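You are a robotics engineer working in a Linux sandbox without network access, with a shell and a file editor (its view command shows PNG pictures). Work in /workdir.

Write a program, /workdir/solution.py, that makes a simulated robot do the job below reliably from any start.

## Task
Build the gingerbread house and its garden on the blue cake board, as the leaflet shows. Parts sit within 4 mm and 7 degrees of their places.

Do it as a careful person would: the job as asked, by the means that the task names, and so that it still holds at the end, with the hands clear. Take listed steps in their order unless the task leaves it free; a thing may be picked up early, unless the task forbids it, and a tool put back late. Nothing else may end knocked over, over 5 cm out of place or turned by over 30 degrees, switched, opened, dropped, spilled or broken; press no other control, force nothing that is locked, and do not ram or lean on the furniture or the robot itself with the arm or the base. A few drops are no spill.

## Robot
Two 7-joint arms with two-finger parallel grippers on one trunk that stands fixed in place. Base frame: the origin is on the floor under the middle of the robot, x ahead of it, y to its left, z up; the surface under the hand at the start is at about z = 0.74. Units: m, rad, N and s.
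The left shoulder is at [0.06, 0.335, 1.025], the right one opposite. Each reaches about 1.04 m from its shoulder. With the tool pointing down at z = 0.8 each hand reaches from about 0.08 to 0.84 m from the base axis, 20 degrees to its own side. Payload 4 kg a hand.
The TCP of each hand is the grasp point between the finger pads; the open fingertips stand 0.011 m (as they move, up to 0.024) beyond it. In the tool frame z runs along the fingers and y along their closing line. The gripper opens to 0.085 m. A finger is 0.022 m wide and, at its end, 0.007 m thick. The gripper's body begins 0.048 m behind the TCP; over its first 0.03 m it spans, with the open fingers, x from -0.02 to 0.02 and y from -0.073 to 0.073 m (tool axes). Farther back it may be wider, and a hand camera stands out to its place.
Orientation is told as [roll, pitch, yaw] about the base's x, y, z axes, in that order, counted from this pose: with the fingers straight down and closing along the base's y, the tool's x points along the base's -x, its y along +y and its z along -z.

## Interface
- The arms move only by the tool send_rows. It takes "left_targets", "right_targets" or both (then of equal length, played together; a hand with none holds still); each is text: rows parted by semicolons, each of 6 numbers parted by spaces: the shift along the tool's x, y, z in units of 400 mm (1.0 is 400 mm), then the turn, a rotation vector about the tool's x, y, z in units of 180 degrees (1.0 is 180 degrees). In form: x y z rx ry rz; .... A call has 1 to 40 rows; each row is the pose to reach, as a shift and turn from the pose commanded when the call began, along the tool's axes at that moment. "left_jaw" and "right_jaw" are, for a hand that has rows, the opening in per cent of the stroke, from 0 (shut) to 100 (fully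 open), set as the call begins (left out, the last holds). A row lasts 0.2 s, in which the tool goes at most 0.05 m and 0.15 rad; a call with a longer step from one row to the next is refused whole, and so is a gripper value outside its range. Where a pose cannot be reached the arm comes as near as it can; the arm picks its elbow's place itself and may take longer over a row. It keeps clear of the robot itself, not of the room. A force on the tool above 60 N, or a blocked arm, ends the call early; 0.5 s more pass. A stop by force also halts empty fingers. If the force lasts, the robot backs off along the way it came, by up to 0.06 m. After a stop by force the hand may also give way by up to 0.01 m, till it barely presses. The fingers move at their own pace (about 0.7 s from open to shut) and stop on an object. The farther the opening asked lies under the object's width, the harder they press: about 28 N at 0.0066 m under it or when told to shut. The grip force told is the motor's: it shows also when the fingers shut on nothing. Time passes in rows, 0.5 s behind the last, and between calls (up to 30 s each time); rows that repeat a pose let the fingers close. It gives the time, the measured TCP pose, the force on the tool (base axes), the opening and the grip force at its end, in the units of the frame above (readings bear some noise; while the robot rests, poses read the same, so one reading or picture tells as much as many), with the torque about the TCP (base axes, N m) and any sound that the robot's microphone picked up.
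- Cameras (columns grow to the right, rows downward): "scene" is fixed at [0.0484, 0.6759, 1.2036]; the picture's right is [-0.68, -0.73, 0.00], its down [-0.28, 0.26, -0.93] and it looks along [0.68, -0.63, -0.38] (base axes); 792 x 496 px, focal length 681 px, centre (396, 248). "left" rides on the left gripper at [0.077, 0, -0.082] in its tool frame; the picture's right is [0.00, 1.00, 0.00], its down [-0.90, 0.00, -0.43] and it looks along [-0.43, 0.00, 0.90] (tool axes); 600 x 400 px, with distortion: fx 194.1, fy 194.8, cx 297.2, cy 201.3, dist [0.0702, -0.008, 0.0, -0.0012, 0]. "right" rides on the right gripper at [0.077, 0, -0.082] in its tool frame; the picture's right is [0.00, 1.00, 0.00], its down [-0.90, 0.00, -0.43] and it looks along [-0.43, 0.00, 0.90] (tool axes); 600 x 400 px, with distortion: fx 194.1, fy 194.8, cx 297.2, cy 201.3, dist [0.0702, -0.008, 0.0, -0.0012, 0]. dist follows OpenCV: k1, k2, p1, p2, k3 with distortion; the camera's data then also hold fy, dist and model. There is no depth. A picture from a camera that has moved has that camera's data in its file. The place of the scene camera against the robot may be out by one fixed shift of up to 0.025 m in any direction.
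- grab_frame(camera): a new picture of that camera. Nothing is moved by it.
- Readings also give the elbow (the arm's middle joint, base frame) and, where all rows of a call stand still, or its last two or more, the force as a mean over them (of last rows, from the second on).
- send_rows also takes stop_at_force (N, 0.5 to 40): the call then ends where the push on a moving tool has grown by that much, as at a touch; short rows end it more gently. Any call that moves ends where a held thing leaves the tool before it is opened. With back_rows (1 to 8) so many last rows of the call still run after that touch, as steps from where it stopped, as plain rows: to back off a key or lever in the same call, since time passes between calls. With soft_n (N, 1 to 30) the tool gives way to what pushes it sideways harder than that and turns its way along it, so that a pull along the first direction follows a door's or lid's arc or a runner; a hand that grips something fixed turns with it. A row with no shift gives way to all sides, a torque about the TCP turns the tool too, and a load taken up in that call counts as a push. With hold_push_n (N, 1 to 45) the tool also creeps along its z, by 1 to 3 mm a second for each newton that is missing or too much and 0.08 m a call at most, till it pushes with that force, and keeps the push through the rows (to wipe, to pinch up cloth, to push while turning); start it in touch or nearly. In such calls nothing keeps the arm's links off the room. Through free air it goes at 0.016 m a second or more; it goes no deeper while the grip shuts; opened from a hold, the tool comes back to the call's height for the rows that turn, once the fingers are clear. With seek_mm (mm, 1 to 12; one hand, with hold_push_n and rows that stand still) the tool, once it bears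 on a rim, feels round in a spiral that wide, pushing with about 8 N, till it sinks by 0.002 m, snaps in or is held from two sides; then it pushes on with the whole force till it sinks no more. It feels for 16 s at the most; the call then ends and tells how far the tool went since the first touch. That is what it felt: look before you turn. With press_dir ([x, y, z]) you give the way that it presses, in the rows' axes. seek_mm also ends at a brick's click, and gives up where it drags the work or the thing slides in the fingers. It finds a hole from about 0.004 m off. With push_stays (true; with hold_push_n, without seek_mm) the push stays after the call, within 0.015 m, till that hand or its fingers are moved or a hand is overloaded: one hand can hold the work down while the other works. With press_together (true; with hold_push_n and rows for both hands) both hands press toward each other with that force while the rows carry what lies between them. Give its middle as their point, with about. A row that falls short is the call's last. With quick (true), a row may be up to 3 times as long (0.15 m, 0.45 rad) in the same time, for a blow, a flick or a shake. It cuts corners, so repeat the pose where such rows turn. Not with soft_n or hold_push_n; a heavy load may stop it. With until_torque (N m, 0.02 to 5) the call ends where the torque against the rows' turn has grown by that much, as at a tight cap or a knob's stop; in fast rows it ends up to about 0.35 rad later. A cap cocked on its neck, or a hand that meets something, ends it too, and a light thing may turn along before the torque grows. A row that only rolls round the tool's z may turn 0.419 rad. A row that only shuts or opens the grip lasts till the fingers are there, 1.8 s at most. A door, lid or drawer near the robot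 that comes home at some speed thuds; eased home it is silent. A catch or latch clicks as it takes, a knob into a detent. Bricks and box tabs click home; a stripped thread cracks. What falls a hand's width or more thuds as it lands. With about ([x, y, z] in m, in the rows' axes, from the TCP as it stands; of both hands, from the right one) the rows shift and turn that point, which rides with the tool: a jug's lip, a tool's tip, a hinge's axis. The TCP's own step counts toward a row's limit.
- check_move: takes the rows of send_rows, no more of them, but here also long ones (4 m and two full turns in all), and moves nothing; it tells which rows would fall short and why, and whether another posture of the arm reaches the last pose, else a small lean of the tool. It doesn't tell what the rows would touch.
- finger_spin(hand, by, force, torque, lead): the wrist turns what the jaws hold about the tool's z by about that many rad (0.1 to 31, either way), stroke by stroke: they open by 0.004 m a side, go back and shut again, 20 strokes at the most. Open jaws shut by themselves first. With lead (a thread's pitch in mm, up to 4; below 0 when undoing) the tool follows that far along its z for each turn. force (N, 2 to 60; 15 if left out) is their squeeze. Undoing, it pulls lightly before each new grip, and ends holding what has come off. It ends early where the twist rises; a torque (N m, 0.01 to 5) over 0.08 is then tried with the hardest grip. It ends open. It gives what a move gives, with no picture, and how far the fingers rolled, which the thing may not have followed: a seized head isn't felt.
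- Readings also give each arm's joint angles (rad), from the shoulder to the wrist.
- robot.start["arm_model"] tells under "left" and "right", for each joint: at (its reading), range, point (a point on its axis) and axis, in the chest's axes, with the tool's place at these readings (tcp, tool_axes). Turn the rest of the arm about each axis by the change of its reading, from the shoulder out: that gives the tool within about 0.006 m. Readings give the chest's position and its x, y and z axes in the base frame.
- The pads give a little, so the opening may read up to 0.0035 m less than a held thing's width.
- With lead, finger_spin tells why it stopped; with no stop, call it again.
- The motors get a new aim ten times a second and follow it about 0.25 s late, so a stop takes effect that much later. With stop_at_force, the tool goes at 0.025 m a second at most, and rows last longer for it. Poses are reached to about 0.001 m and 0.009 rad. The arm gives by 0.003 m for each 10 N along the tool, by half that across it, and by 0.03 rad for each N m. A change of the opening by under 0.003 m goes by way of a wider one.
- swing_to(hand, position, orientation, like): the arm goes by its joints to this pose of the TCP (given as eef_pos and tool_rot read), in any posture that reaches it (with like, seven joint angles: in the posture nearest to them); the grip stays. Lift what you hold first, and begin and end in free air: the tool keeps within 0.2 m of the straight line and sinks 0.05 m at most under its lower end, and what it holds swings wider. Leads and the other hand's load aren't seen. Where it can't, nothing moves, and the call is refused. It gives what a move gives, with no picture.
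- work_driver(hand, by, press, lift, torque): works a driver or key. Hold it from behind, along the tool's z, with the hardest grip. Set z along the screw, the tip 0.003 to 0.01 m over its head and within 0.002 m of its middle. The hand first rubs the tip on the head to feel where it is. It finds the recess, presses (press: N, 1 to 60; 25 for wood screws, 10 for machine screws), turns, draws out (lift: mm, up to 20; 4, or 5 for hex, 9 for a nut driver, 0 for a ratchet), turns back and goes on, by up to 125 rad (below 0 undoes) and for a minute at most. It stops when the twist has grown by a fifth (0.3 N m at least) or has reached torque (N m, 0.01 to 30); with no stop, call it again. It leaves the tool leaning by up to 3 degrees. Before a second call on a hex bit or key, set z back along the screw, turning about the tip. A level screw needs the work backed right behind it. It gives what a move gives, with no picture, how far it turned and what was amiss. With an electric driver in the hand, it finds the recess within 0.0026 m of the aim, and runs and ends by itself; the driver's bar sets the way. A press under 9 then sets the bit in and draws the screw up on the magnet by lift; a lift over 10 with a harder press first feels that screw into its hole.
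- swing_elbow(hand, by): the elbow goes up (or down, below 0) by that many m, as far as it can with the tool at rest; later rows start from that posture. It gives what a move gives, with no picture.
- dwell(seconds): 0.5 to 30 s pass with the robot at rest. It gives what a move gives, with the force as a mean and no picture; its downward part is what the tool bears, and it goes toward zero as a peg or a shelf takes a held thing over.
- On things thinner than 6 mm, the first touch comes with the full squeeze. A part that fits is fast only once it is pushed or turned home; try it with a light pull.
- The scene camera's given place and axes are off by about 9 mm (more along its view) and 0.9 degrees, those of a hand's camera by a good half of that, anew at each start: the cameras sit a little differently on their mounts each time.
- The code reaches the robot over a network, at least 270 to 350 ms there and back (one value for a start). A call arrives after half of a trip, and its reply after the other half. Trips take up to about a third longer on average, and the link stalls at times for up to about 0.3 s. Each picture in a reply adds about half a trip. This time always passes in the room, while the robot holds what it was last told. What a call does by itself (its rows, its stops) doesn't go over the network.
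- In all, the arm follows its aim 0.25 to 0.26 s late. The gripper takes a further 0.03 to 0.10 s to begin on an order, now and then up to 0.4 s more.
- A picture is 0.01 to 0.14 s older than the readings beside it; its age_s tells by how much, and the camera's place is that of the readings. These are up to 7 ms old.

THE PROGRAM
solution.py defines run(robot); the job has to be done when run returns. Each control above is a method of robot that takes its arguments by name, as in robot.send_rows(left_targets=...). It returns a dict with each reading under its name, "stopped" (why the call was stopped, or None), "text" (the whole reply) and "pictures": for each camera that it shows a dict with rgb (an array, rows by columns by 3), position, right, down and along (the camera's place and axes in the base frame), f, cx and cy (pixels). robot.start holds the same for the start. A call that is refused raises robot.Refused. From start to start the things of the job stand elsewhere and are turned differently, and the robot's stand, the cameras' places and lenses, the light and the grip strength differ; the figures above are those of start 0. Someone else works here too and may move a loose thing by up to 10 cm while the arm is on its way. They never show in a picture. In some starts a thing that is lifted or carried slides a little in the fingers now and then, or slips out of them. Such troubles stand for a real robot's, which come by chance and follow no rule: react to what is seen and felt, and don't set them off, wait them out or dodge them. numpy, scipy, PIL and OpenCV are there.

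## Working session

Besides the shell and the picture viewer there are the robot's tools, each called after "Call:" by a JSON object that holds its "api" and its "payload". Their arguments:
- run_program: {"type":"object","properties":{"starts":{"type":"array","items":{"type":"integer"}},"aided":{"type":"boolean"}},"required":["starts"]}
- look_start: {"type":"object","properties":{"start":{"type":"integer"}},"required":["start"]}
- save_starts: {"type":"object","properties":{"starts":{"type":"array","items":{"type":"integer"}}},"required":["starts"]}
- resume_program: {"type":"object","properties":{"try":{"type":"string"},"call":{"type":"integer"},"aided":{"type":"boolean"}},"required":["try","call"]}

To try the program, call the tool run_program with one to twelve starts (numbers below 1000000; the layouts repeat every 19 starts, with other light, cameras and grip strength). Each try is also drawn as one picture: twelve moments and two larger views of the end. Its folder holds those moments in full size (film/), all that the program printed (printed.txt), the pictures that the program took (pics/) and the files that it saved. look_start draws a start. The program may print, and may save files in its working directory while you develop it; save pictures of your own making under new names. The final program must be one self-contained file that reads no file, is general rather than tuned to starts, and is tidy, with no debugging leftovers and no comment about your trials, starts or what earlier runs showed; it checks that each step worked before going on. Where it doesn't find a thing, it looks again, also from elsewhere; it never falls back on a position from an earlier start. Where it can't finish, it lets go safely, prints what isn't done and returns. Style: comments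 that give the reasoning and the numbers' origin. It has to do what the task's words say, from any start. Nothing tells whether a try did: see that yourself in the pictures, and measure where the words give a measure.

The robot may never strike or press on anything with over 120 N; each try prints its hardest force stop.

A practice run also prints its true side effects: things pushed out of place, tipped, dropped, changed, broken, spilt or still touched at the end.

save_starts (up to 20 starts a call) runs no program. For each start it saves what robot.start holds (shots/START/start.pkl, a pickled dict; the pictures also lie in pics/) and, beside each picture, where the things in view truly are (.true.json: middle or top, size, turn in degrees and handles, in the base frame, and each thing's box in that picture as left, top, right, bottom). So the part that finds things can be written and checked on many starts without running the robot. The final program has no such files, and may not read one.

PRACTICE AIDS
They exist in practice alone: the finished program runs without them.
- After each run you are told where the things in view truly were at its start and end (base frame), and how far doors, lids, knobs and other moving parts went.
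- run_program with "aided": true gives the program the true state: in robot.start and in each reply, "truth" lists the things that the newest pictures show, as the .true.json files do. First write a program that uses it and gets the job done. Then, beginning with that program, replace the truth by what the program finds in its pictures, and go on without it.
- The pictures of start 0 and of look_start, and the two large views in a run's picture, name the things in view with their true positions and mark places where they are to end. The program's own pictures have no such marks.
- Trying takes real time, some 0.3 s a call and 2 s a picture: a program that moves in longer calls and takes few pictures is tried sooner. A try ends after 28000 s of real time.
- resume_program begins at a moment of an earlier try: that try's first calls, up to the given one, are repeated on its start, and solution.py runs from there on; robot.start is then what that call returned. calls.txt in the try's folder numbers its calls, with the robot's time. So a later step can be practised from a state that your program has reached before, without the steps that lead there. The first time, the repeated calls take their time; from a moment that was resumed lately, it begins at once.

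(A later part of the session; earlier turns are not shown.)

```bash
cd /workdir && ls && wc -l src/* && cat build.py
```

```text
build.py
exp
pics
runs
shots
solution.py
src
start0
tmp
    30 src/00_head.py
    96 src/10_geometry.py
   316 src/20_shapes.py
   285 src/30_vision.py
   207 src/40_search.py
   259 src/50_arm.py
   168 src/60_grasps.py
   266 src/70_scene.py
   364 src/80_job.py
  1991 total
import glob,sys
s=''.join(open(f).read() for f in sorted(glob.glob('/workdir/src/*.py')))
for f in sys.argv[1:]: s+='\n\n'+open(f).read()
compile(s,'solution.py','exec'); open('/workdir/solution.py','w').write(s); print(len(s.splitlines()),'lines')
```

```bash
cd /workdir && cat src/00_head.py src/10_geometry.py src/20_shapes.py
```

```text
"""Builds the gingerbread house and its garden on the blue cake board.

The program keeps a model of every thing on the table and fits these models to the hand cameras'
pictures. For each step of the leaflet it plans a grasp that serves both at the part and at its
place (or a handover where none does), measures the held part against the board with both
cameras, lowers it by touch, and looks whether it sits before and after letting go.

Lengths are in mm and poses are 4 x 4 matrices; only the class Arm speaks the robot's units.
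"""
import itertools
from contextlib import suppress
from functools import cached_property, lru_cache

import cv2
import numpy as np
from numpy.linalg import inv, norm
from scipy import ndimage
from scipy.spatial.transform import Rotation

RANDOM = np.random.default_rng(0)
X, Y, Z = np.eye(3)


class Trouble(Exception):
    """A step did not work out. The message says what was seen or felt; the point, if any, where things have changed."""

    def __init__(self, message, point=None):
        super().__init__(message)
        self.point = point


# ------------------------------------------------------------------------------------ geometry

def unit(v):
    return v / np.maximum(norm(v, axis=-1, keepdims=True), 1e-9)


def dot(a, b):
    return np.einsum('...i,...i->...', a, b)


def pose(axes=np.eye(3), place=(0, 0, 0)):
    """A pose, or a stack of poses where the axes or the places are stacked."""
    result = np.zeros(np.broadcast_shapes(np.shape(axes)[:-2], np.shape(place)[:-1]) + (4, 4))
    result[..., :3, :3], result[..., :3, 3], result[..., 3, 3] = axes, place, 1
    return result


def shift(by):
    return pose(place=by)


def turn(vector):
    """The pose that turns about the origin by a rotation vector."""
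    return pose(Rotation.from_rotvec(vector).as_matrix())


def spin(degrees, axis=Z):
    return turn(np.multiply.outer(np.radians(degrees), axis))


def frame(z, x, place=(0, 0, 0)):
    """The pose with this z axis and its x axis as near to x as can be."""
    z = unit(np.asarray(z, float))
    y = unit(np.cross(z, x))
    return pose(np.stack(np.broadcast_arrays(np.cross(y, z), y, z), -1), place)


def carried(by, points):
    """Points (n, 3) moved by a pose, or by each pose of a stack."""
    return points @ np.swapaxes(by[..., :3, :3], -1, -2) + by[..., None, :3, 3]


def twist(step):
    """A pose as six numbers: its shift and its rotation vector."""
    return np.concatenate([step[..., :3, 3], Rotation.from_matrix(step[..., :3, :3]).as_rotvec()], -1)


def untwist(numbers):
    return shift(numbers[..., :3]) @ turn(numbers[..., 3:])


def ramp(value, zero, one):
    """Rises evenly from 0 to 1 between the two values."""
    return np.clip((value - zero) / (one - zero), 0, 1)


def spread(low, high, step):
    """The middles of equal cells, about a step wide, from low to high."""
    count = max(1, round(abs(high - low) / step))
    return low + (high - low) * (np.arange(count) + .5) / count


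def along(line, step):
    """Points about a step apart on a polyline: places, directions and the length each stands for."""
    line = np.asarray(line, float)
    rows = []
    for a, b in zip(line, line[1:]):
        parts = spread(0, 1, step / norm(b - a))
        rows += [(a + t * (b - a), unit(b - a), norm(b - a) / len(parts)) for t in parts]
    return [np.array(column) for column in zip(*rows)]


def arc(centre, radius, first=0, last=360, count=13):
    angles = np.radians(np.linspace(first, last, count))
    return [tuple(p) for p in centre + radius * np.c_[np.cos(angles), np.sin(angles)]]


def mirrored(half):
    """The whole of a symmetric line, from its right half."""
    return list(half) + [(-x, z) for x, z in half[::-1] if x]


def directions(count):
    """Unit vectors spread evenly over the sphere (a golden-angle spiral)."""
    z, angle = spread(-1, 1, 2 / count), 2.399963 * np.arange(count)
    return np.c_[np.sqrt(1 - z * z) * np.cos(angle), np.sqrt(1 - z * z) * np.sin(angle), z]


def table_of(rows, *names):
    """Stacks groups of rows into named columns; a group gives an array or one value per column."""
    columns = [[np.broadcast_to(value, (len(group[0]),) + ((3,) if name.endswith('3') else ()))
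                for name, value in zip(names, group)] for group in rows]
    return {name.rstrip('3'): np.concatenate([group[k] for group in columns])
            for k, name in enumerate(names)}


# -------------------------------------------------------------------------------------- shapes

# What a surface looks like. ICING is a thin bright line; PLAIN is never looked for.
BISCUIT, GREEN, RED, BLUE, WOOD, WHITE, ICING, PLAIN = range(8)
SHARP, ROUND, LINE = range(3)
NONE = np.zeros(3)


class Prism:
    """An outline (anticlockwise, in the two other axes) drawn out along an axis."""

    def __init__(self, outline, axis, low, high, face=PLAIN, side=None):
        self.outline, self.axis, self.ends = np.array(outline, float), axis, (low, high)
        self.face, self.side = face, face if side is None else side
        self.box = np.array([self.lift(self.outline.min(0), low), self.lift(self.outline.max(0), high)])

    def lift(self, flat, level=0.):
        return np.insert(np.asarray(flat, float), self.axis, level, axis=-1)

    def flat_distance(self, flat):
        """Distance of points in the outline's plane from the outline, below 0 inside."""
        edge = np.roll(self.outline, -1, 0) - self.outline
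        away = flat[..., None, :] - self.outline
        foot = np.clip(dot(away, edge) / dot(edge, edge), 0, 1)
        distance = norm(away - foot[..., None] * edge, axis=-1).min(-1)
        crosses = (away[..., 1] < 0) != (away[..., 1] < edge[:, 1])
        left = (edge[:, 0] * away[..., 1] - edge[:, 1] * away[..., 0]) * edge[:, 1] > 0
        return np.where((crosses & left).sum(-1) % 2, -distance, distance)

    def distance(self, grid):
        flat = np.stack(np.meshgrid(*[g for k, g in enumerate(grid) if k != self.axis], indexing='ij'), -1)
        across = np.expand_dims(self.flat_distance(flat), self.axis)
        level = np.ix_(*grid)[self.axis]
        beyond = np.maximum(self.ends[0] - level, level - self.ends[1])
        return np.where((across > 0) & (beyond > 0), np.hypot(across, beyond), np.maximum(across, beyond))

    def rim(self, step):
        flat, tangent, length = along([*self.outline, self.outline[0]], step)
        return flat, self.lift(tangent), self.lift(tangent[:, ::-1] * (1, -1)), length

    def patches(self, step):
        low, high = self.outline.min(0), self.outline.max(0)
        grid = np.array(list(itertools.product(*[spread(a, b, step) for a, b in zip(low, high)])))
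        inner = grid[self.flat_distance(grid) < 0]
        for level, sign in zip(self.ends, (-1, 1)):
            yield self.lift(inner, level), self.lift((0, 0), sign), np.prod(high - low) / len(grid), self.face
        flat, _, outward, length = self.rim(step)
        levels = spread(*self.ends, step)
        for level in levels:
            yield self.lift(flat, level), outward, length * np.ptp(self.ends) / len(levels), self.side

    def corners(self, step):
        flat = np.vstack([self.outline, self.rim(step)[0]])
        return np.vstack([self.lift(flat, level) for level in self.ends])

    def edges(self, step):
        flat, tangent, outward, _ = self.rim(step)
        for level, sign in zip(self.ends, (-1, 1)):
            at, normal = self.lift(flat, level), self.lift((0, 0), sign)
            if self.face == GREEN:      # the green coat ends 1.3 mm inside the biscuit's edge
                yield at - 1.3 * outward, tangent, normal, outward, 0, SHARP, GREEN, PLAIN
            yield at, tangent, normal, outward, 0, SHARP, PLAIN if self.face == GREEN else self.face, self.side
        after = unit(np.roll(self.outline, -1, 0) - self.outline)[:, ::-1] * (1, -1)
        before = np.roll(after, 1, 0)
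        convex = before[:, 0] * after[:, 1] > before[:, 1] * after[:, 0]
        for level in spread(*self.ends, step):
            yield (self.lift(self.outline[convex], level), self.lift((0, 0), 1), self.lift(before[convex]),
                   self.lift(after[convex]), 0, SHARP, self.side, self.side)


def block(x, y, z, look=PLAIN):
    return Prism([(x[0], y[0]), (x[1], y[0]), (x[1], y[1]), (x[0], y[1])], 2, *z, look)


def peg(x, y, radius, z, look=PLAIN):
    return Prism(arc((x, y), radius)[:-1], 2, *z, look)


class Rod:
    """All within a radius of a line piece; with both ends alike it is a ball."""

    def __init__(self, a, b, radius, look=PLAIN):
        self.a, self.b, self.radius, self.face = np.array(a, float), np.array(b, float), radius, look
        self.way, self.length = unit(self.b - self.a), norm(self.b - self.a)
        self.box = np.array([np.minimum(a, b) - radius, np.maximum(a, b) + radius])

    def distance(self, grid):
        away = np.stack(np.meshgrid(*grid, indexing='ij'), -1) - self.a
        return norm(away - np.clip(away @ self.way, 0, self.length)[..., None] * self.way, axis=-1) - self.radius

    def patches(self, step):
        count = max(12, round(4 * np.pi * (self.radius / step) ** 2))
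        out = directions(count)
        centres = np.where((out @ self.way > 0)[:, None], self.b, self.a)
        yield centres + self.radius * out, out, 4 * np.pi * self.radius ** 2 / count, self.face
        if self.length:
            angles = spread(0, 360, min(60, np.degrees(step / self.radius)))
            out = (frame(self.way, self.way[::-1] + (1, 2, 3)) @ spin(angles))[:, :3, 0]
            for centre, _, length in zip(*along([self.a, self.b], step)):
                yield centre + self.radius * out, out, length * 2 * np.pi * self.radius / len(out), self.face

    def corners(self, step):
        return np.vstack([group[0] for group in self.patches(step)])

    def edges(self, step):
        """A round thing's outline lies a radius beside its axis, square to the line of sight."""
        ways = directions(round(2 * np.pi * self.radius / step) + 2)
        for end, outward in ((self.a, -self.way), (self.b, self.way)):
            yield np.tile(end, (len(ways), 1)), ways, outward, NONE, self.radius, ROUND, self.face, self.face
        for side in (-1, 1) if self.length else ():
            yield along([self.a, self.b], step)[0], side * self.way, NONE, NONE, self.radius, ROUND, self.face, self.face


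class Shape:
    """Solids and icing lines, with what is needed to see, avoid and grasp them."""

    def __init__(self, name, solids, icing=(), alike=(np.eye(4),), step=3, cell=1, far=15):
        self.name, self.solids, self.icing, self.alike = name, solids, icing, np.array(alike)
        self.step, self.cell, self.far = step, cell, far    # of edge points; of the distance grid; how far that reaches
        boxes = np.array([solid.box for solid in solids])
        self.box = np.array([boxes[:, 0].min(0), boxes[:, 1].max(0)])
        self.middle, self.radius = self.box.mean(0), norm(self.box[1] - self.box[0]) / 2
        self.keys = self.corners = np.array(list(itertools.product(*self.box.T)))   # a pose's error is told at the keys

    @cached_property
    def field(self):
        grid = [np.arange(low - self.far, high + self.far + self.cell, self.cell) for low, high in self.box.T]
        field = np.full([len(g) for g in grid], self.far, np.float16)
        for solid in self.solids:
            near = tuple(slice(*np.searchsorted(g, (low - self.far, high + self.far)))
                         for g, (low, high) in zip(grid, solid.box.T))
            field[near] = np.minimum(field[near], solid.distance([g[n] for g, n in zip(grid, near)]))
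        return field

    def distance(self, points):
        """Distance of points (in the shape's frame) from its surface, below 0 inside."""
        index = ((points - self.box[0] + self.far) / self.cell + .5).astype(int)
        return self.field.take(np.ravel_multi_index(np.moveaxis(index, -1, 0), self.field.shape, 'clip')).astype(float)

    def blocks(self, eye, points):
        """Which lines from the eye to the points pass through the shape."""
        rays = points - eye + 1e-9
        lengths = norm(rays, axis=1)
        near, far = (self.box[0] - eye) / rays, (self.box[1] - eye) / rays
        enter = np.maximum(np.minimum(near, far).max(1), 40 / lengths)      # from outside the camera's case
        leave = np.minimum(np.maximum(near, far).min(1), 1 - 1.5 / lengths)
        counts = np.maximum(np.ceil((leave - enter) * lengths / (2 * self.cell)), 0).astype(int)
        ray = np.repeat(np.arange(len(points)), counts)
        share = (np.arange(len(ray)) - (np.cumsum(counts) - counts)[ray] + .5) / counts[ray]
        tried = eye + rays[ray] * (enter[ray] + share * (leave - enter)[ray])[:, None]
        return np.bincount(ray[self.distance(tried) < -.6 * self.cell], minlength=len(points)) > 0

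    def lines(self, step):
        """Icing on the first solid's faces: places, tangents, normals and lengths."""
        plate = self.solids[0]
        for line, sides in self.icing:
            flat, tangent, length = along(line, step)
            for sign in sides:
                yield plate.lift(flat, plate.ends[sign > 0] + sign * .5), plate.lift(tangent), sign * Y, length

    @cached_property
    def edges(self):
        rows = [group for solid in self.solids if solid.face != PLAIN for group in solid.edges(self.step)]
        rows += [(at, tangent, normal, NONE, 0, LINE, ICING, ICING) for at, tangent, normal, _ in self.lines(self.step)]
        return table_of(rows, 'at3', 'tangent3', 'first3', 'second3', 'radius', 'kind', 'look', 'other')

    @lru_cache(None)
    def patches(self, step, icing=True):
        """Bits of the outer surface, with their normals, areas and looks."""
        rows = [group for solid in self.solids for group in solid.patches(step)]
        # Icing counts as 4 mm wide, twice what it is, since it tells the plates apart.
        rows += [(at, normal, 4 * length, ICING) for at, _, normal, length in self.lines(step) if icing]
        found = table_of(rows, 'at3', 'normal3', 'area', 'look')
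        outer = self.distance(found['at'] + 1.5 * self.cell * found['normal']) > .3
        return {name: column[outer] for name, column in found.items()}

    @lru_cache(None)
    def sample(self, count):
        """So many patches that have a look, each standing for the same area: places, normals, looks, that area."""
        patches = self.patches(self.step)
        area = np.cumsum(patches['area'] * (patches['look'] != PLAIN))
        taken = np.searchsorted(area, (np.arange(count) + RANDOM.random(count)) / count * area[-1])
        return *(patches[name][taken].astype(np.float32) for name in ('at', 'normal')), patches['look'][taken], area[-1] / count

    @cached_property
    def skin(self):
        """Points on the surface, too close together for a 7 mm plate to pass between them."""
        return np.vstack([self.patches(6)['at']] + [s.corners(6) for s in self.solids if isinstance(s, Prism)])

    def apart(self, a, b):
        """How far two poses of the shape differ, at the worst point; poses that look alike count as one."""
        return norm(carried(a @ self.alike, self.keys) - carried(b, self.keys), axis=-1).max(-1).min()


# The kit, measured in calibrated close pictures. A plate is 7 mm thick along its y, its foot's
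# middle is the origin and z is up. Slots are 9 mm wide.

def plate(name, half, icing=(), face=BISCUIT):
    lines = [(line, (-1, 1)) for line in icing]
    return Shape(name, [Prism(mirrored(half), 1, -3.5, 3.5, face, BISCUIT)], lines, spin([0, 180]))


def gable(name, doorway, icing):
    half = doorway + [(31.5, 2), (31.5, 28), (40.5, 28), (40.5, 2), (42.5, 0), (52, 0), (52, 29), (63, 43.8),
                      (58.6, 48), (54.3, 43.7), (0, 98)]
    return plate(name, half, icing + [mirrored([(28.5, 60), (0, 88.5)])])


def picket(x):
    return [(x + 6.7, 20.5), (x + 6.7, 28), (x, 36), (x - 6.7, 28), (x - 6.7, 20.5)]


def zigzag(x, side):
    return [(x + 3 * (-1) ** k, side * (16 + 7 * k)) for k in range(7)]


WALL = plate('wall', [(60, 0), (60, 56), (48.5, 56), (46.5, 54), (46.5, 28), (37.5, 28), (37.5, 54), (35.5, 56)],
             [[(s * x, 15.5), (s * x, 37.5)] for s in (-1, 1) for x in (7, 17, 27)]
             + [[(s * 7, z), (s * 27, z)] for s in (-1, 1) for z in (15.5, 26.5, 37.5)])
DOOR = gable('door gable', [(0, 40), (8.5, 36), (12, 28), (12, 0), (29.5, 0)],
             [mirrored([(16.3, 1), (16.3, 28), (11.5, 39), (0, 43.5)]), arc((0, 62), 8.3)])
WINDOW = gable('window gable', [(29.5, 0)], [arc((0, 39.5), 14), [(-14, 39.5), (14, 39.5)], [(0, 25.5), (0, 53.5)]])
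TIERS = [(28, 0), (28, 3), (17, 25), (23.5, 25), (12.5, 46), (18.5, 46)]
FORKED = plate('forked tree half', TIERS + [(10, 64), (6.5, 64), (4.5, 62), (4.5, 32)], face=GREEN)
POINTED = plate('pointed tree half', [(4.5, 32), (4.5, 2), (6.5, 0)] + TIERS + [(8.5, 67), (13, 67), (0, 94)], face=GREEN)
FENCE = plate('fence', [(40, 0)] + picket(33.3)[1:] + picket(11.1),
              [[(-37, 13.7), (37, 13.7)]] + [[(x, 9.5), (x, 29)] for x in (-33.3, -11.1, 11.1, 33.3)])
GATE = plate('gate', [(20, 0), (20, 34), (11, 41.5), (0, 45)])
ROOF = Shape('roof panel', [Prism(mirrored([(37.5, -62), (37.5, 62)]), 1, -3.5, 3.5, BISCUIT),
                            Rod((0, 4.5, 0), (0, 12.5, 0), 8, RED)],
             [(zigzag(x, side), (1,)) for x in range(-30, 31, 15) for side in (-1, 1)], spin([0, 180], Y))
CHIMNEY = Shape('chimney', [Prism(mirrored([(0, 15), (15, 0), (18.5, 0), (19, 7.5), (11, 16), (11, 42)]), 1, -12, 12, BISCUIT),
                            block((-12, 12), (-13, 13), (42, 46), WHITE)], alike=spin([0, 180]))
LOLLIPOP = Shape('lollipop', [Rod((0, 0, 52), (0, 0, 52), 12, RED), Rod((0, 0, 3), (0, 0, 42), 3, WHITE)],
                 alike=spin(np.arange(0, 360, 15)), step=2)
LOLLIPOP.keys = np.array([(0, 0, 0), (0, 0, 52.)])
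PARTS = [WALL, DOOR, WINDOW, ROOF, CHIMNEY, FORKED, POINTED, LOLLIPOP, GATE, FENCE]


def cake_board():
    """The board: origin in the middle of its top, x along its length, the fence on the side of -y."""
    outline = sum((arc((133.2 * i, 83.3 * j), 14, a, a + 90, 4)
                   for i, j, a in ((1, 1, 0), (-1, 1, 90), (-1, -1, 180), (1, -1, 270))), [])
    solids = [Prism(outline, 2, -12, 0, BLUE, PLAIN)]

    def channel(x, y, way, spans, stop):
        """Two rows of icing beads 6.8 mm to either side of a plate's place, and a stop at each end."""
        middle, across = np.array((x, y, 3.9)), np.cross(Z, way)
        for side in (-1, 1):
            for span in spans:
                solids.append(Rod(*(middle + side * 6.8 * across + np.outer(span, way)), 2.5, WHITE))
            solids.append(Rod(*(middle + side * stop * way + np.outer((-3, 3), across)), 2.5, WHITE))

    channel(0, -80, X, [(-16, 16)], 23.3)
    for side in (-1, 1):
        channel(36 * side, 25, Y, [(-30, 30)], 63.3)
        channel(90 * side, -80, X, [(-36, 36)], 43.3)
        channel(108 * side, 30, X, [(-26.2, -12), (12, 26.2)], 31.3)
        solids.append(peg(80 * side, -35, 7.7, (0, 13.2), WHITE))
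    return Shape('cake board', solids, step=6)


BOARD = cake_board()
# For a first fit: only the edges of the blue that no row of beads runs beside.
BARE_BOARD = Shape('cake board', BOARD.solids[:1], step=6)
BARE_BOARD.edges = {name: column[BARE_BOARD.edges['at'][:, 1] > -60] for name, column in BARE_BOARD.edges.items()}


def rails(x, y):
    """The two strips of wood between which plates stand in a rack."""
    return [block(x, sorted((y + 4.3 * side, y + 9.3 * side)), (0, 8)) for side in (-1, 1)]


# The two racks, with the origin on their tops, and where the kit's standing parts come in them.
RACK = Shape('rack', [block((-177.5, 72.5), (-29.5, 229.5), (-8, 0), WOOD)]
             + [strip for y in (0, 65, 130, 195) for strip in rails((-174, 70), y)], step=8)
TRAY = Shape('tray', [block((-36.5, 213.5), (-34.5, 273.5), (-8, 0), WOOD), *rails((-32, 32), 0), *rails((-33, 211), 70)]
             + [block((-33, 211), (y - 4, y + 4), (0, 10)) for y in (168, 241)]
             + [peg(x, 0, 9, (0, 18)) for x in (120, 180)], step=8)
PACKED = {RACK: [(shape, shift((x, 65 * row, 0)))
                 for x, column in ((0, (WALL, WALL, DOOR, WINDOW)), (-135, (FORKED, FORKED, POINTED, POINTED)))
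                 for row, shape in enumerate(column)],
          TRAY: [(GATE, shift((0, 0, 0))), (FENCE, shift((26, 70, 0))), (FENCE, shift((150, 70, 0)))]}
BASES = [BOARD, BARE_BOARD, RACK, TRAY]


def gripper(width):
    """The hand in the tool frame at about this opening."""
    return linkage(4 * max(round(width / 4), 0))


@lru_cache(12)
def linkage(width):
    """Each finger hangs on a four-bar linkage with 57.5 mm links; behind are the body, the wrist and the cameras."""
    a = width / 2
    tip = fingertip(width)
    elbow = np.array([57 + 5 * a / 42.5, -65 - 24 * a / 42.5])
    links = [(8, -78), (31, -92), elbow + (3, -7), elbow + (8, 0), (a + 32, tip - 48), (a + 16, tip - 38),
             (a + 3, tip - 38), (a + 1, tip - 46)]
    profiles = [([(a, tip - 38), (a + 7.5, tip - 38), (a + 7.5, tip), (a, tip)], 11),
                ([(a + 7.5, tip - 38), (a + 16, tip - 38), (a + 13, tip - 7), (a + 7.5, tip - 5)], 8), (links, 20)]
    solids = [Prism((np.array(outline) * (side, 1))[::side], 0, -half, half)
              for outline, half in profiles for side in (-1, 1)]
    solids += [block((-20, 20), (-36, 36), (-95, -52)), peg(0, 0, 40, (-150, -92)), peg(0, 0, 47, (-350, -150)),
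               block((-58, -30), (-20, 20), (-120, -78)), block((35, 87), (-45, 45), (-162, -138)),
               Prism([(30, -130), (82, -124), (100, -90), (70, -80), (58, -106), (30, -112)], 1, -22, 22)]
    hand = Shape('hand', solids, cell=2, far=30)
    hand.skin = hand.skin[(hand.skin[:, 2] > -100) | (np.arange(len(hand.skin)) % 3 == 0)]      # the wrist is smooth
    return hand


def fingertip(width):
    """How far the fingers reach beyond the TCP: 11 mm when open, 24 mm when shut."""
    return np.sqrt(57.5 ** 2 - (width / 2 - 5.7) ** 2) - 33.1
```

```bash
cd /workdir && cat src/50_arm.py
```

```text
# ---------------------------------------------------------------------------------------- arms

UPPER, FORE, WRIST = 420.8, 314.3, 309.5    # shoulder to elbow to wrist to TCP, from the arm model
REACH = 724                                 # farthest wrist, 11 mm short of the straight arm
MARGINS = np.array([12, 24, 30])            # wanted on the way: to things, to the other hand, between the links
SCATTER = .55                               # each move ends so far from the commanded place, at random
DOWN = np.diag([-1., 1., -1.])              # the tool's axes at roll, pitch and yaw 0


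def gap(shape, poses, things, table=-np.inf, every=1):
    """For each pose, the shape's least distance from the table and the things (pairs of shape and pose)."""
    skin = shape.skin[::every].astype(np.float32)
    points = np.ascontiguousarray(carried(poses.astype(np.float32), skin).reshape(-1, 3).T)
    least = np.minimum(30, points[2] - table)
    corners = np.array([carried(at, other.corners) for other, at in things], np.float32).reshape(-1, 8, 3)
    far = np.array([other.far for other, _ in things], np.float32)[:, None]
    lows, highs = corners.min(1) - far, corners.max(1) + far
    for k in np.flatnonzero(((lows < points.max(1, initial=-1e4)) & (highs > points.min(1, initial=1e4))).all(1)):
        near = np.flatnonzero(((points > lows[k, :, None]) & (points < highs[k, :, None])).all(0))
        if len(near):
            other, at = things[k]
            least[near] = np.minimum(least[near], other.distance((points[:, near].T - at[:3, 3]) @ at[:3, :3]))
    return least.reshape(len(poses), len(skin)).min(1).astype(float)


def sweep(a, b, step, swing, rounds=0):
    """Poses in a straight line from a (left out) to b: the tool leans the shortest way and rolls about its z."""
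    across = np.cross(a[:3, 2], b[:3, 2])
    lean = unit(across) * np.arctan2(norm(across), a[:3, 2] @ b[:3, 2])
    rest = inv(turn(lean) @ a) @ b
    roll = np.arctan2(rest[1, 0], rest[0, 0]) + 2 * np.pi * rounds
    way = b[:3, 3] - a[:3, 3]
    count = int(max(norm(way) / step, (norm(lean) + abs(roll)) / swing)) + 1
    shares = np.linspace(0, 1, count + 1)[1:, None]
    return shift(a[:3, 3] + shares * way) @ turn(shares * lean) @ pose(a[:3, :3]) @ turn(shares * roll * Z)


class Arm:
    """One arm with its gripper and camera, and what it holds."""

    def __init__(self, robot, name):
        self.robot, self.name, self.side = robot, name, 1 if name == 'left' else -1
        self.shoulder = 1000 * np.array(robot.start['chest position']) + (60, 335 * self.side, 0)
        self.lens, self.whites = robot.start['pictures'][name], []
        self.mount = Body(None, MOUNT, spreads((6, 6, 9), .012))
        self.held, self.other, self.bias = None, None, NONE
        self.slack, self.unsure = NONE, SCATTER ** 2    # from the tool to the commanded place, and its variance
        self.read(robot.start)

    def read(self, reply):
        axes = Rotation.from_euler('xyz', reply[self.name + '_tool_rot']).as_matrix() @ DOWN
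        self.tool = pose(axes, 1000 * np.array(reply[self.name + '_eef_pos']) + self.bias)
        self.width = 1000 * reply[self.name + '_width']
        self.joints = np.array(reply[self.name + '_joint angles'])
        self.elbow = 1000 * np.array(reply[self.name + '_elbow'])

    def picture(self):
        shot = self.robot.grab_frame(camera=self.name)['pictures'][self.name]
        tool = pose(np.c_[shot['right'], shot['down'], shot['along']], 1000 * np.array(shot['position'])) @ inv(MOUNT)
        # The camera's pose is told more finely than the tool's, whose reading is up to 1 mm beside it.
        self.bias, self.tool = self.bias + tool[:3, 3] - self.tool[:3, 3], tool
        self.whites.append(white_of(shot['rgb']))
        return self.view(tool, shot['rgb'])

    def view(self, tool, rgb=None):
        arms = self, self.other
        return View(self, dict(zip(arms, (tool, self.other.tool))), {arm: arm.width for arm in arms}, rgb)

    # What the arm can reach. All plans are made for the posture with the elbow at its highest.

    def bones(self, tools):
        """Elbow and wrist for tool poses."""
        wrist = tools[..., :3, 3] - WRIST * tools[..., :3, 2]
        line, length = unit(wrist - self.shoulder), norm(wrist - self.shoulder, axis=-1, keepdims=True)
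        ahead = np.minimum((UPPER ** 2 - FORE ** 2 + length ** 2) / (2 * length), UPPER)
        return self.shoulder + ahead * line + np.sqrt(UPPER ** 2 - ahead ** 2) * unit(Z - line[..., 2:] * line), wrist

    def posture(self, tools):
        """For tool poses: the wrist's distance from the shoulder and the angles of the last three joints.

        The distance counts as infinite near the trunk, and where the upper arm stands so nearly
        upright that the shoulder might turn over.
        """
        elbow, wrist = self.bones(tools)
        x, y, z = np.moveaxis(tools[..., :3, :3], -1, 0)
        fore, left = unit(wrist - elbow), unit(np.cross(Z, wrist - self.shoulder))
        hinge = np.cross(z, fore)
        sound = (wrist[..., 0] > 170) & (dot(elbow - self.shoulder, np.cross(left, Z)) > 85)
        return (np.where(sound, norm(wrist - self.shoulder, axis=-1), np.inf),
                self.side * np.arctan2(dot(z, left), dot(z, np.cross(left, fore))),
                np.arccos(np.clip(dot(z, fore), -1, 1)), self.side * np.arctan2(dot(hinge, x), dot(hinge, y)))

    def strain(self, tools):
        """How awkward tool poses are: about 1 near a joint's end or at a lean of 45 degrees, infinite out of reach."""
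        length, twirl, bend, roll = self.posture(tools)
        lean = np.arccos(np.clip(-tools[..., 2, 2], -1, 1))
        able = (length > 280) & (length < REACH) & (abs(twirl) < 2.4) & (bend > .22) & (bend < 1.92) & (abs(roll) < 2.85)
        return np.where(able & (lean < 1.5), (lean / .8) ** 2 + .7 * ramp(length, 690, REACH) + ramp(length, 360, 280)
                        + ramp(bend, .45, .22) + .5 * ramp(abs(roll), 2.5, 2.85), np.inf)

    def spine(self, tools, elbow=None):
        """Middles of balls, 50 mm in radius, that cover the forearm and the wrist; the last two lie in the hand."""
        highest, wrist = (point[..., None, :] for point in self.bones(tools))
        elbow = highest if elbow is None else elbow
        return np.concatenate([elbow + np.linspace(0, .8, 5)[:, None] * (wrist - elbow),
                               carried(tools, np.outer((-WRIST, -250, -190, -120, -50), Z))], -2)

    def room(self, tools, things, table, every=1, others=None):
        """For each tool pose, the three distances that MARGINS names; the other tool may be at other poses than now."""
        other = self.other
        spines = other.spine(other.tool[None], other.elbow) if others is None else other.spine(others)
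        apart = norm(self.spine(tools)[:, :, None, None] - spines, axis=-1) - 100
        apart[:, -2:, :, -2:] = np.inf
        loads = [other.load(at) for at in ([other.tool] if others is None else others)]
        things, hands = things + [pair for load in loads for pair in load[1:]], [load[0] for load in loads]
        return np.c_[np.min([gap(*pair, things, table, every) for pair in self.load(tools)], 0),
                     np.min([gap(*pair, hands, every=every) for pair in self.load(tools)], 0), apart.min((1, 2, 3))]

    def load(self, tools):
        """The hand and what it holds, as pairs of shape and pose."""
        return [(gripper(self.width), tools)] + ([(self.held.shape, tools @ self.held.pose)] if self.held else [])

    def route(self, goal, things, table):
        """A free way to the goal as lists of row poses, one for each leg; None if none is found."""
        start = self.tool
        ends = np.array([start, goal])
        rooms = self.room(ends, things, table)
        if rooms[1].min() < 0:
            return None

        def free(leg, every):
            """Next to a tight start or goal the margins are as small as they are there."""
            away = norm(leg[:, None, :3, 3] - ends[:, :3, 3], axis=-1)
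            margins = np.minimum(MARGINS, (rooms - 2 + .15 * np.maximum(away - 20, 0)[..., None]).min(1))
            return np.all(self.room(leg, things, table, every) >= margins)

        def raised(at, level):
            return self.within(shift((level - at[2, 3]) * Z) @ at)

        def corners():
            top = max(start[2, 3], goal[2, 3])
            if not self.held:
                yield start, goal
            for level in top + np.array([0, 40, 90, 160]):
                yield start, raised(start, level), raised(goal, level), goal
            for _ in range(40):
                level = top + RANDOM.uniform(0, 120)
                place = (start + goal)[:3, 3] / 2 + RANDOM.uniform((-150, -150, 0), (50, 150, 150))
                via = raised(frame(-Z + RANDOM.normal(0, .3, 3), RANDOM.normal(size=3), place), max(level, place[2]))
                yield start, raised(start, level), via, raised(goal, level), goal

        for stops in corners():
            legs, roll = [], self.joints[6]
            for a, b in zip(stops, stops[1:]):
                # The last joint cannot go all the way round, so of the two ways to roll only one is open.
                for rounds in (0, 1, -1):
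                    leg = self.within(sweep(a, b, 17, .065, rounds))
                    length, twirl, bend, rolls = self.posture(leg)
                    rolls = np.unwrap(np.r_[roll, rolls])[1:]
                    if abs(rolls[-1]) < np.pi:
                        break
                roll = rolls[-1]
                sound = (length > 265) & (length < np.inf) & (abs(twirl) < 2.7) & (bend > .17) & (bend < 1.97)
                if not np.all(sound | (norm(leg[:, :3, 3] - start[:3, 3], axis=1) < 30) & (self.strain(start) == np.inf)):
                    break
                legs.append(leg)
            else:
                # What is carried may slide down in the fingers, so it passes over things with 15 mm to spare.
                tried = legs + [shift(-15 * Z) @ leg[2:-2] for leg in legs[1:-1] if self.held and len(leg) > 4]
                if all(free(leg, every) for every in (7, 1) for leg in tried):
                    return [leg[(len(leg) - 1) % 2::2] for leg in legs]
        return None

    def within(self, tools):
        """The poses, drawn toward the shoulder where they are out of reach."""
        line = self.bones(tools)[1] - self.shoulder
        return shift(-unit(line) * np.maximum(norm(line, axis=-1, keepdims=True) - REACH - 3, 0)) @ tools

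    # Moving. Rows count from the commanded pose, which the robot does not tell.

    @property
    def aim(self):
        return shift(self.slack) @ self.tool

    def rows(self, poses):
        numbers = twist(inv(self.aim) @ np.array(poses)) / np.repeat((400, np.pi), 3)
        return {self.name + '_targets': ';'.join(' '.join(f'{n:.6f}' for n in row) for row in numbers)}

    def send(self, poses, **options):
        """Moves through the poses; returns whether a force stopped it. A Kalman filter keeps track of the commanded place."""
        way = norm((poses[-1] - self.aim)[:3, 3])
        unsure = self.unsure + (way / 150) ** 2 + .01
        stopped = self.call('send_rows', **self.rows(poses), **options)
        miss = (poses[-1] - self.tool)[:3, 3]
        if not stopped and norm(miss) < 4:
            kept = SCATTER ** 2 / (SCATTER ** 2 + unsure) if way > .01 else 1
            self.slack, self.unsure = kept * miss, kept * unsure
        return stopped

    def call(self, control, **arguments):
        """Runs a control of the robot; returns whether a force stopped it."""
        try:
            reply = getattr(self.robot, control)(**arguments)
        except self.robot.Refused as refusal:
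            raise Trouble(f'the {self.name} arm refused a move: {refusal}')
        self.read(reply)
        self.other.read(reply)
        self.slack, self.unsure = NONE, SCATTER ** 2
        for arm in (self, self.other):
            if arm.held and (arm.width < 3 or 'left the tool' in (reply['stopped'] or '')):
                raise Trouble(f'the {arm.held.shape.name} has slipped in the {arm.name} hand', arm.held.middle())
        return reply['stopped'] is not None

    def lift_elbow(self):
        """Left to itself the elbow wanders aside as the tool rolls; a nearly straight wrist bears little of that."""
        highest, wrist = self.bones(self.tool)
        circle = norm(np.cross(highest - self.shoulder, unit(wrist - self.shoulder)))
        if norm(self.elbow - highest) > min(.35, self.posture(self.tool)[2] / 3) * circle + 10:
            self.call('swing_elbow', hand=self.name, by=np.clip((highest[2] - self.elbow[2]) / 1000, .005, .4))

    def travel(self, legs):
        """Follows a route, a few rows at a time. The arm lags and cuts corners, so it lingers at each."""
        poses = np.array([at for leg in legs for at in (*leg, leg[-1])][:-1])
        loads = np.cumsum(np.where(self.posture(poses)[2] < .7, 1 / 5, 1 / 11))
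        for part in np.split(poses, np.searchsorted(loads, np.linspace(0, loads[-1], int(loads[-1]) + 2)[1:-1])):
            self.lift_elbow()
            if self.robot.check_move(**self.rows(part)).get(self.name + ' hand would fall short', '').startswith('row'):
                raise Trouble(f'the {self.name} arm cannot follow its route')
            if self.send(part) or norm((self.tool - part[-1])[:3, 3]) > 10:
                raise Trouble(f'the {self.name} arm was held up on its way')
        self.lift_elbow()

    def wound(self):
        """Whether the shoulder or the wrist has turned over, so that the plans no longer hold."""
        return self.joints[1] < 0 or abs(self.joints[2]) > 1.5 or self.joints[5] < -.1

    def swing(self, home):
        """Rises to the height of a pose in free air and swings there by the joints, into the usual posture."""
        self.line(self.within(shift(max(home[2, 3] - self.tool[2, 3], 0) * Z) @ self.tool))
        angles = Rotation.from_matrix(home[:3, :3] @ DOWN).as_euler('xyz')
        self.call('swing_to', hand=self.name, position=(home[:3, 3] / 1000).tolist(), orientation=angles.tolist(),
                  like=[-.3, .35, 0, 1.5, 0, 1.3, float(self.posture(home)[3])])

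    def line(self, goal, step=15, **options):
        """Goes straight to the goal, so many mm a row; returns whether a force stopped it."""
        poses = sweep(self.aim, goal, step, .1)
        return any(self.send(part, **options) for part in np.array_split(poses, -(-len(poses) // 40)))

    def settle(self, goal):
        """Each further move tells more of the commanded place, and may end nearer the goal."""
        for _ in range(3):
            error = twist(inv(self.tool) @ goal)
            if norm(error[:3]) + 100 * norm(error[3:]) > 1 and self.line(goal, 8):
                raise Trouble(f'the {self.name} hand met something')

    def jaws(self, width):
        if not width or abs(width - self.width) > 1.5:
            self.send([self.aim], **{self.name + '_jaw': min(width / .85, 100)})
```

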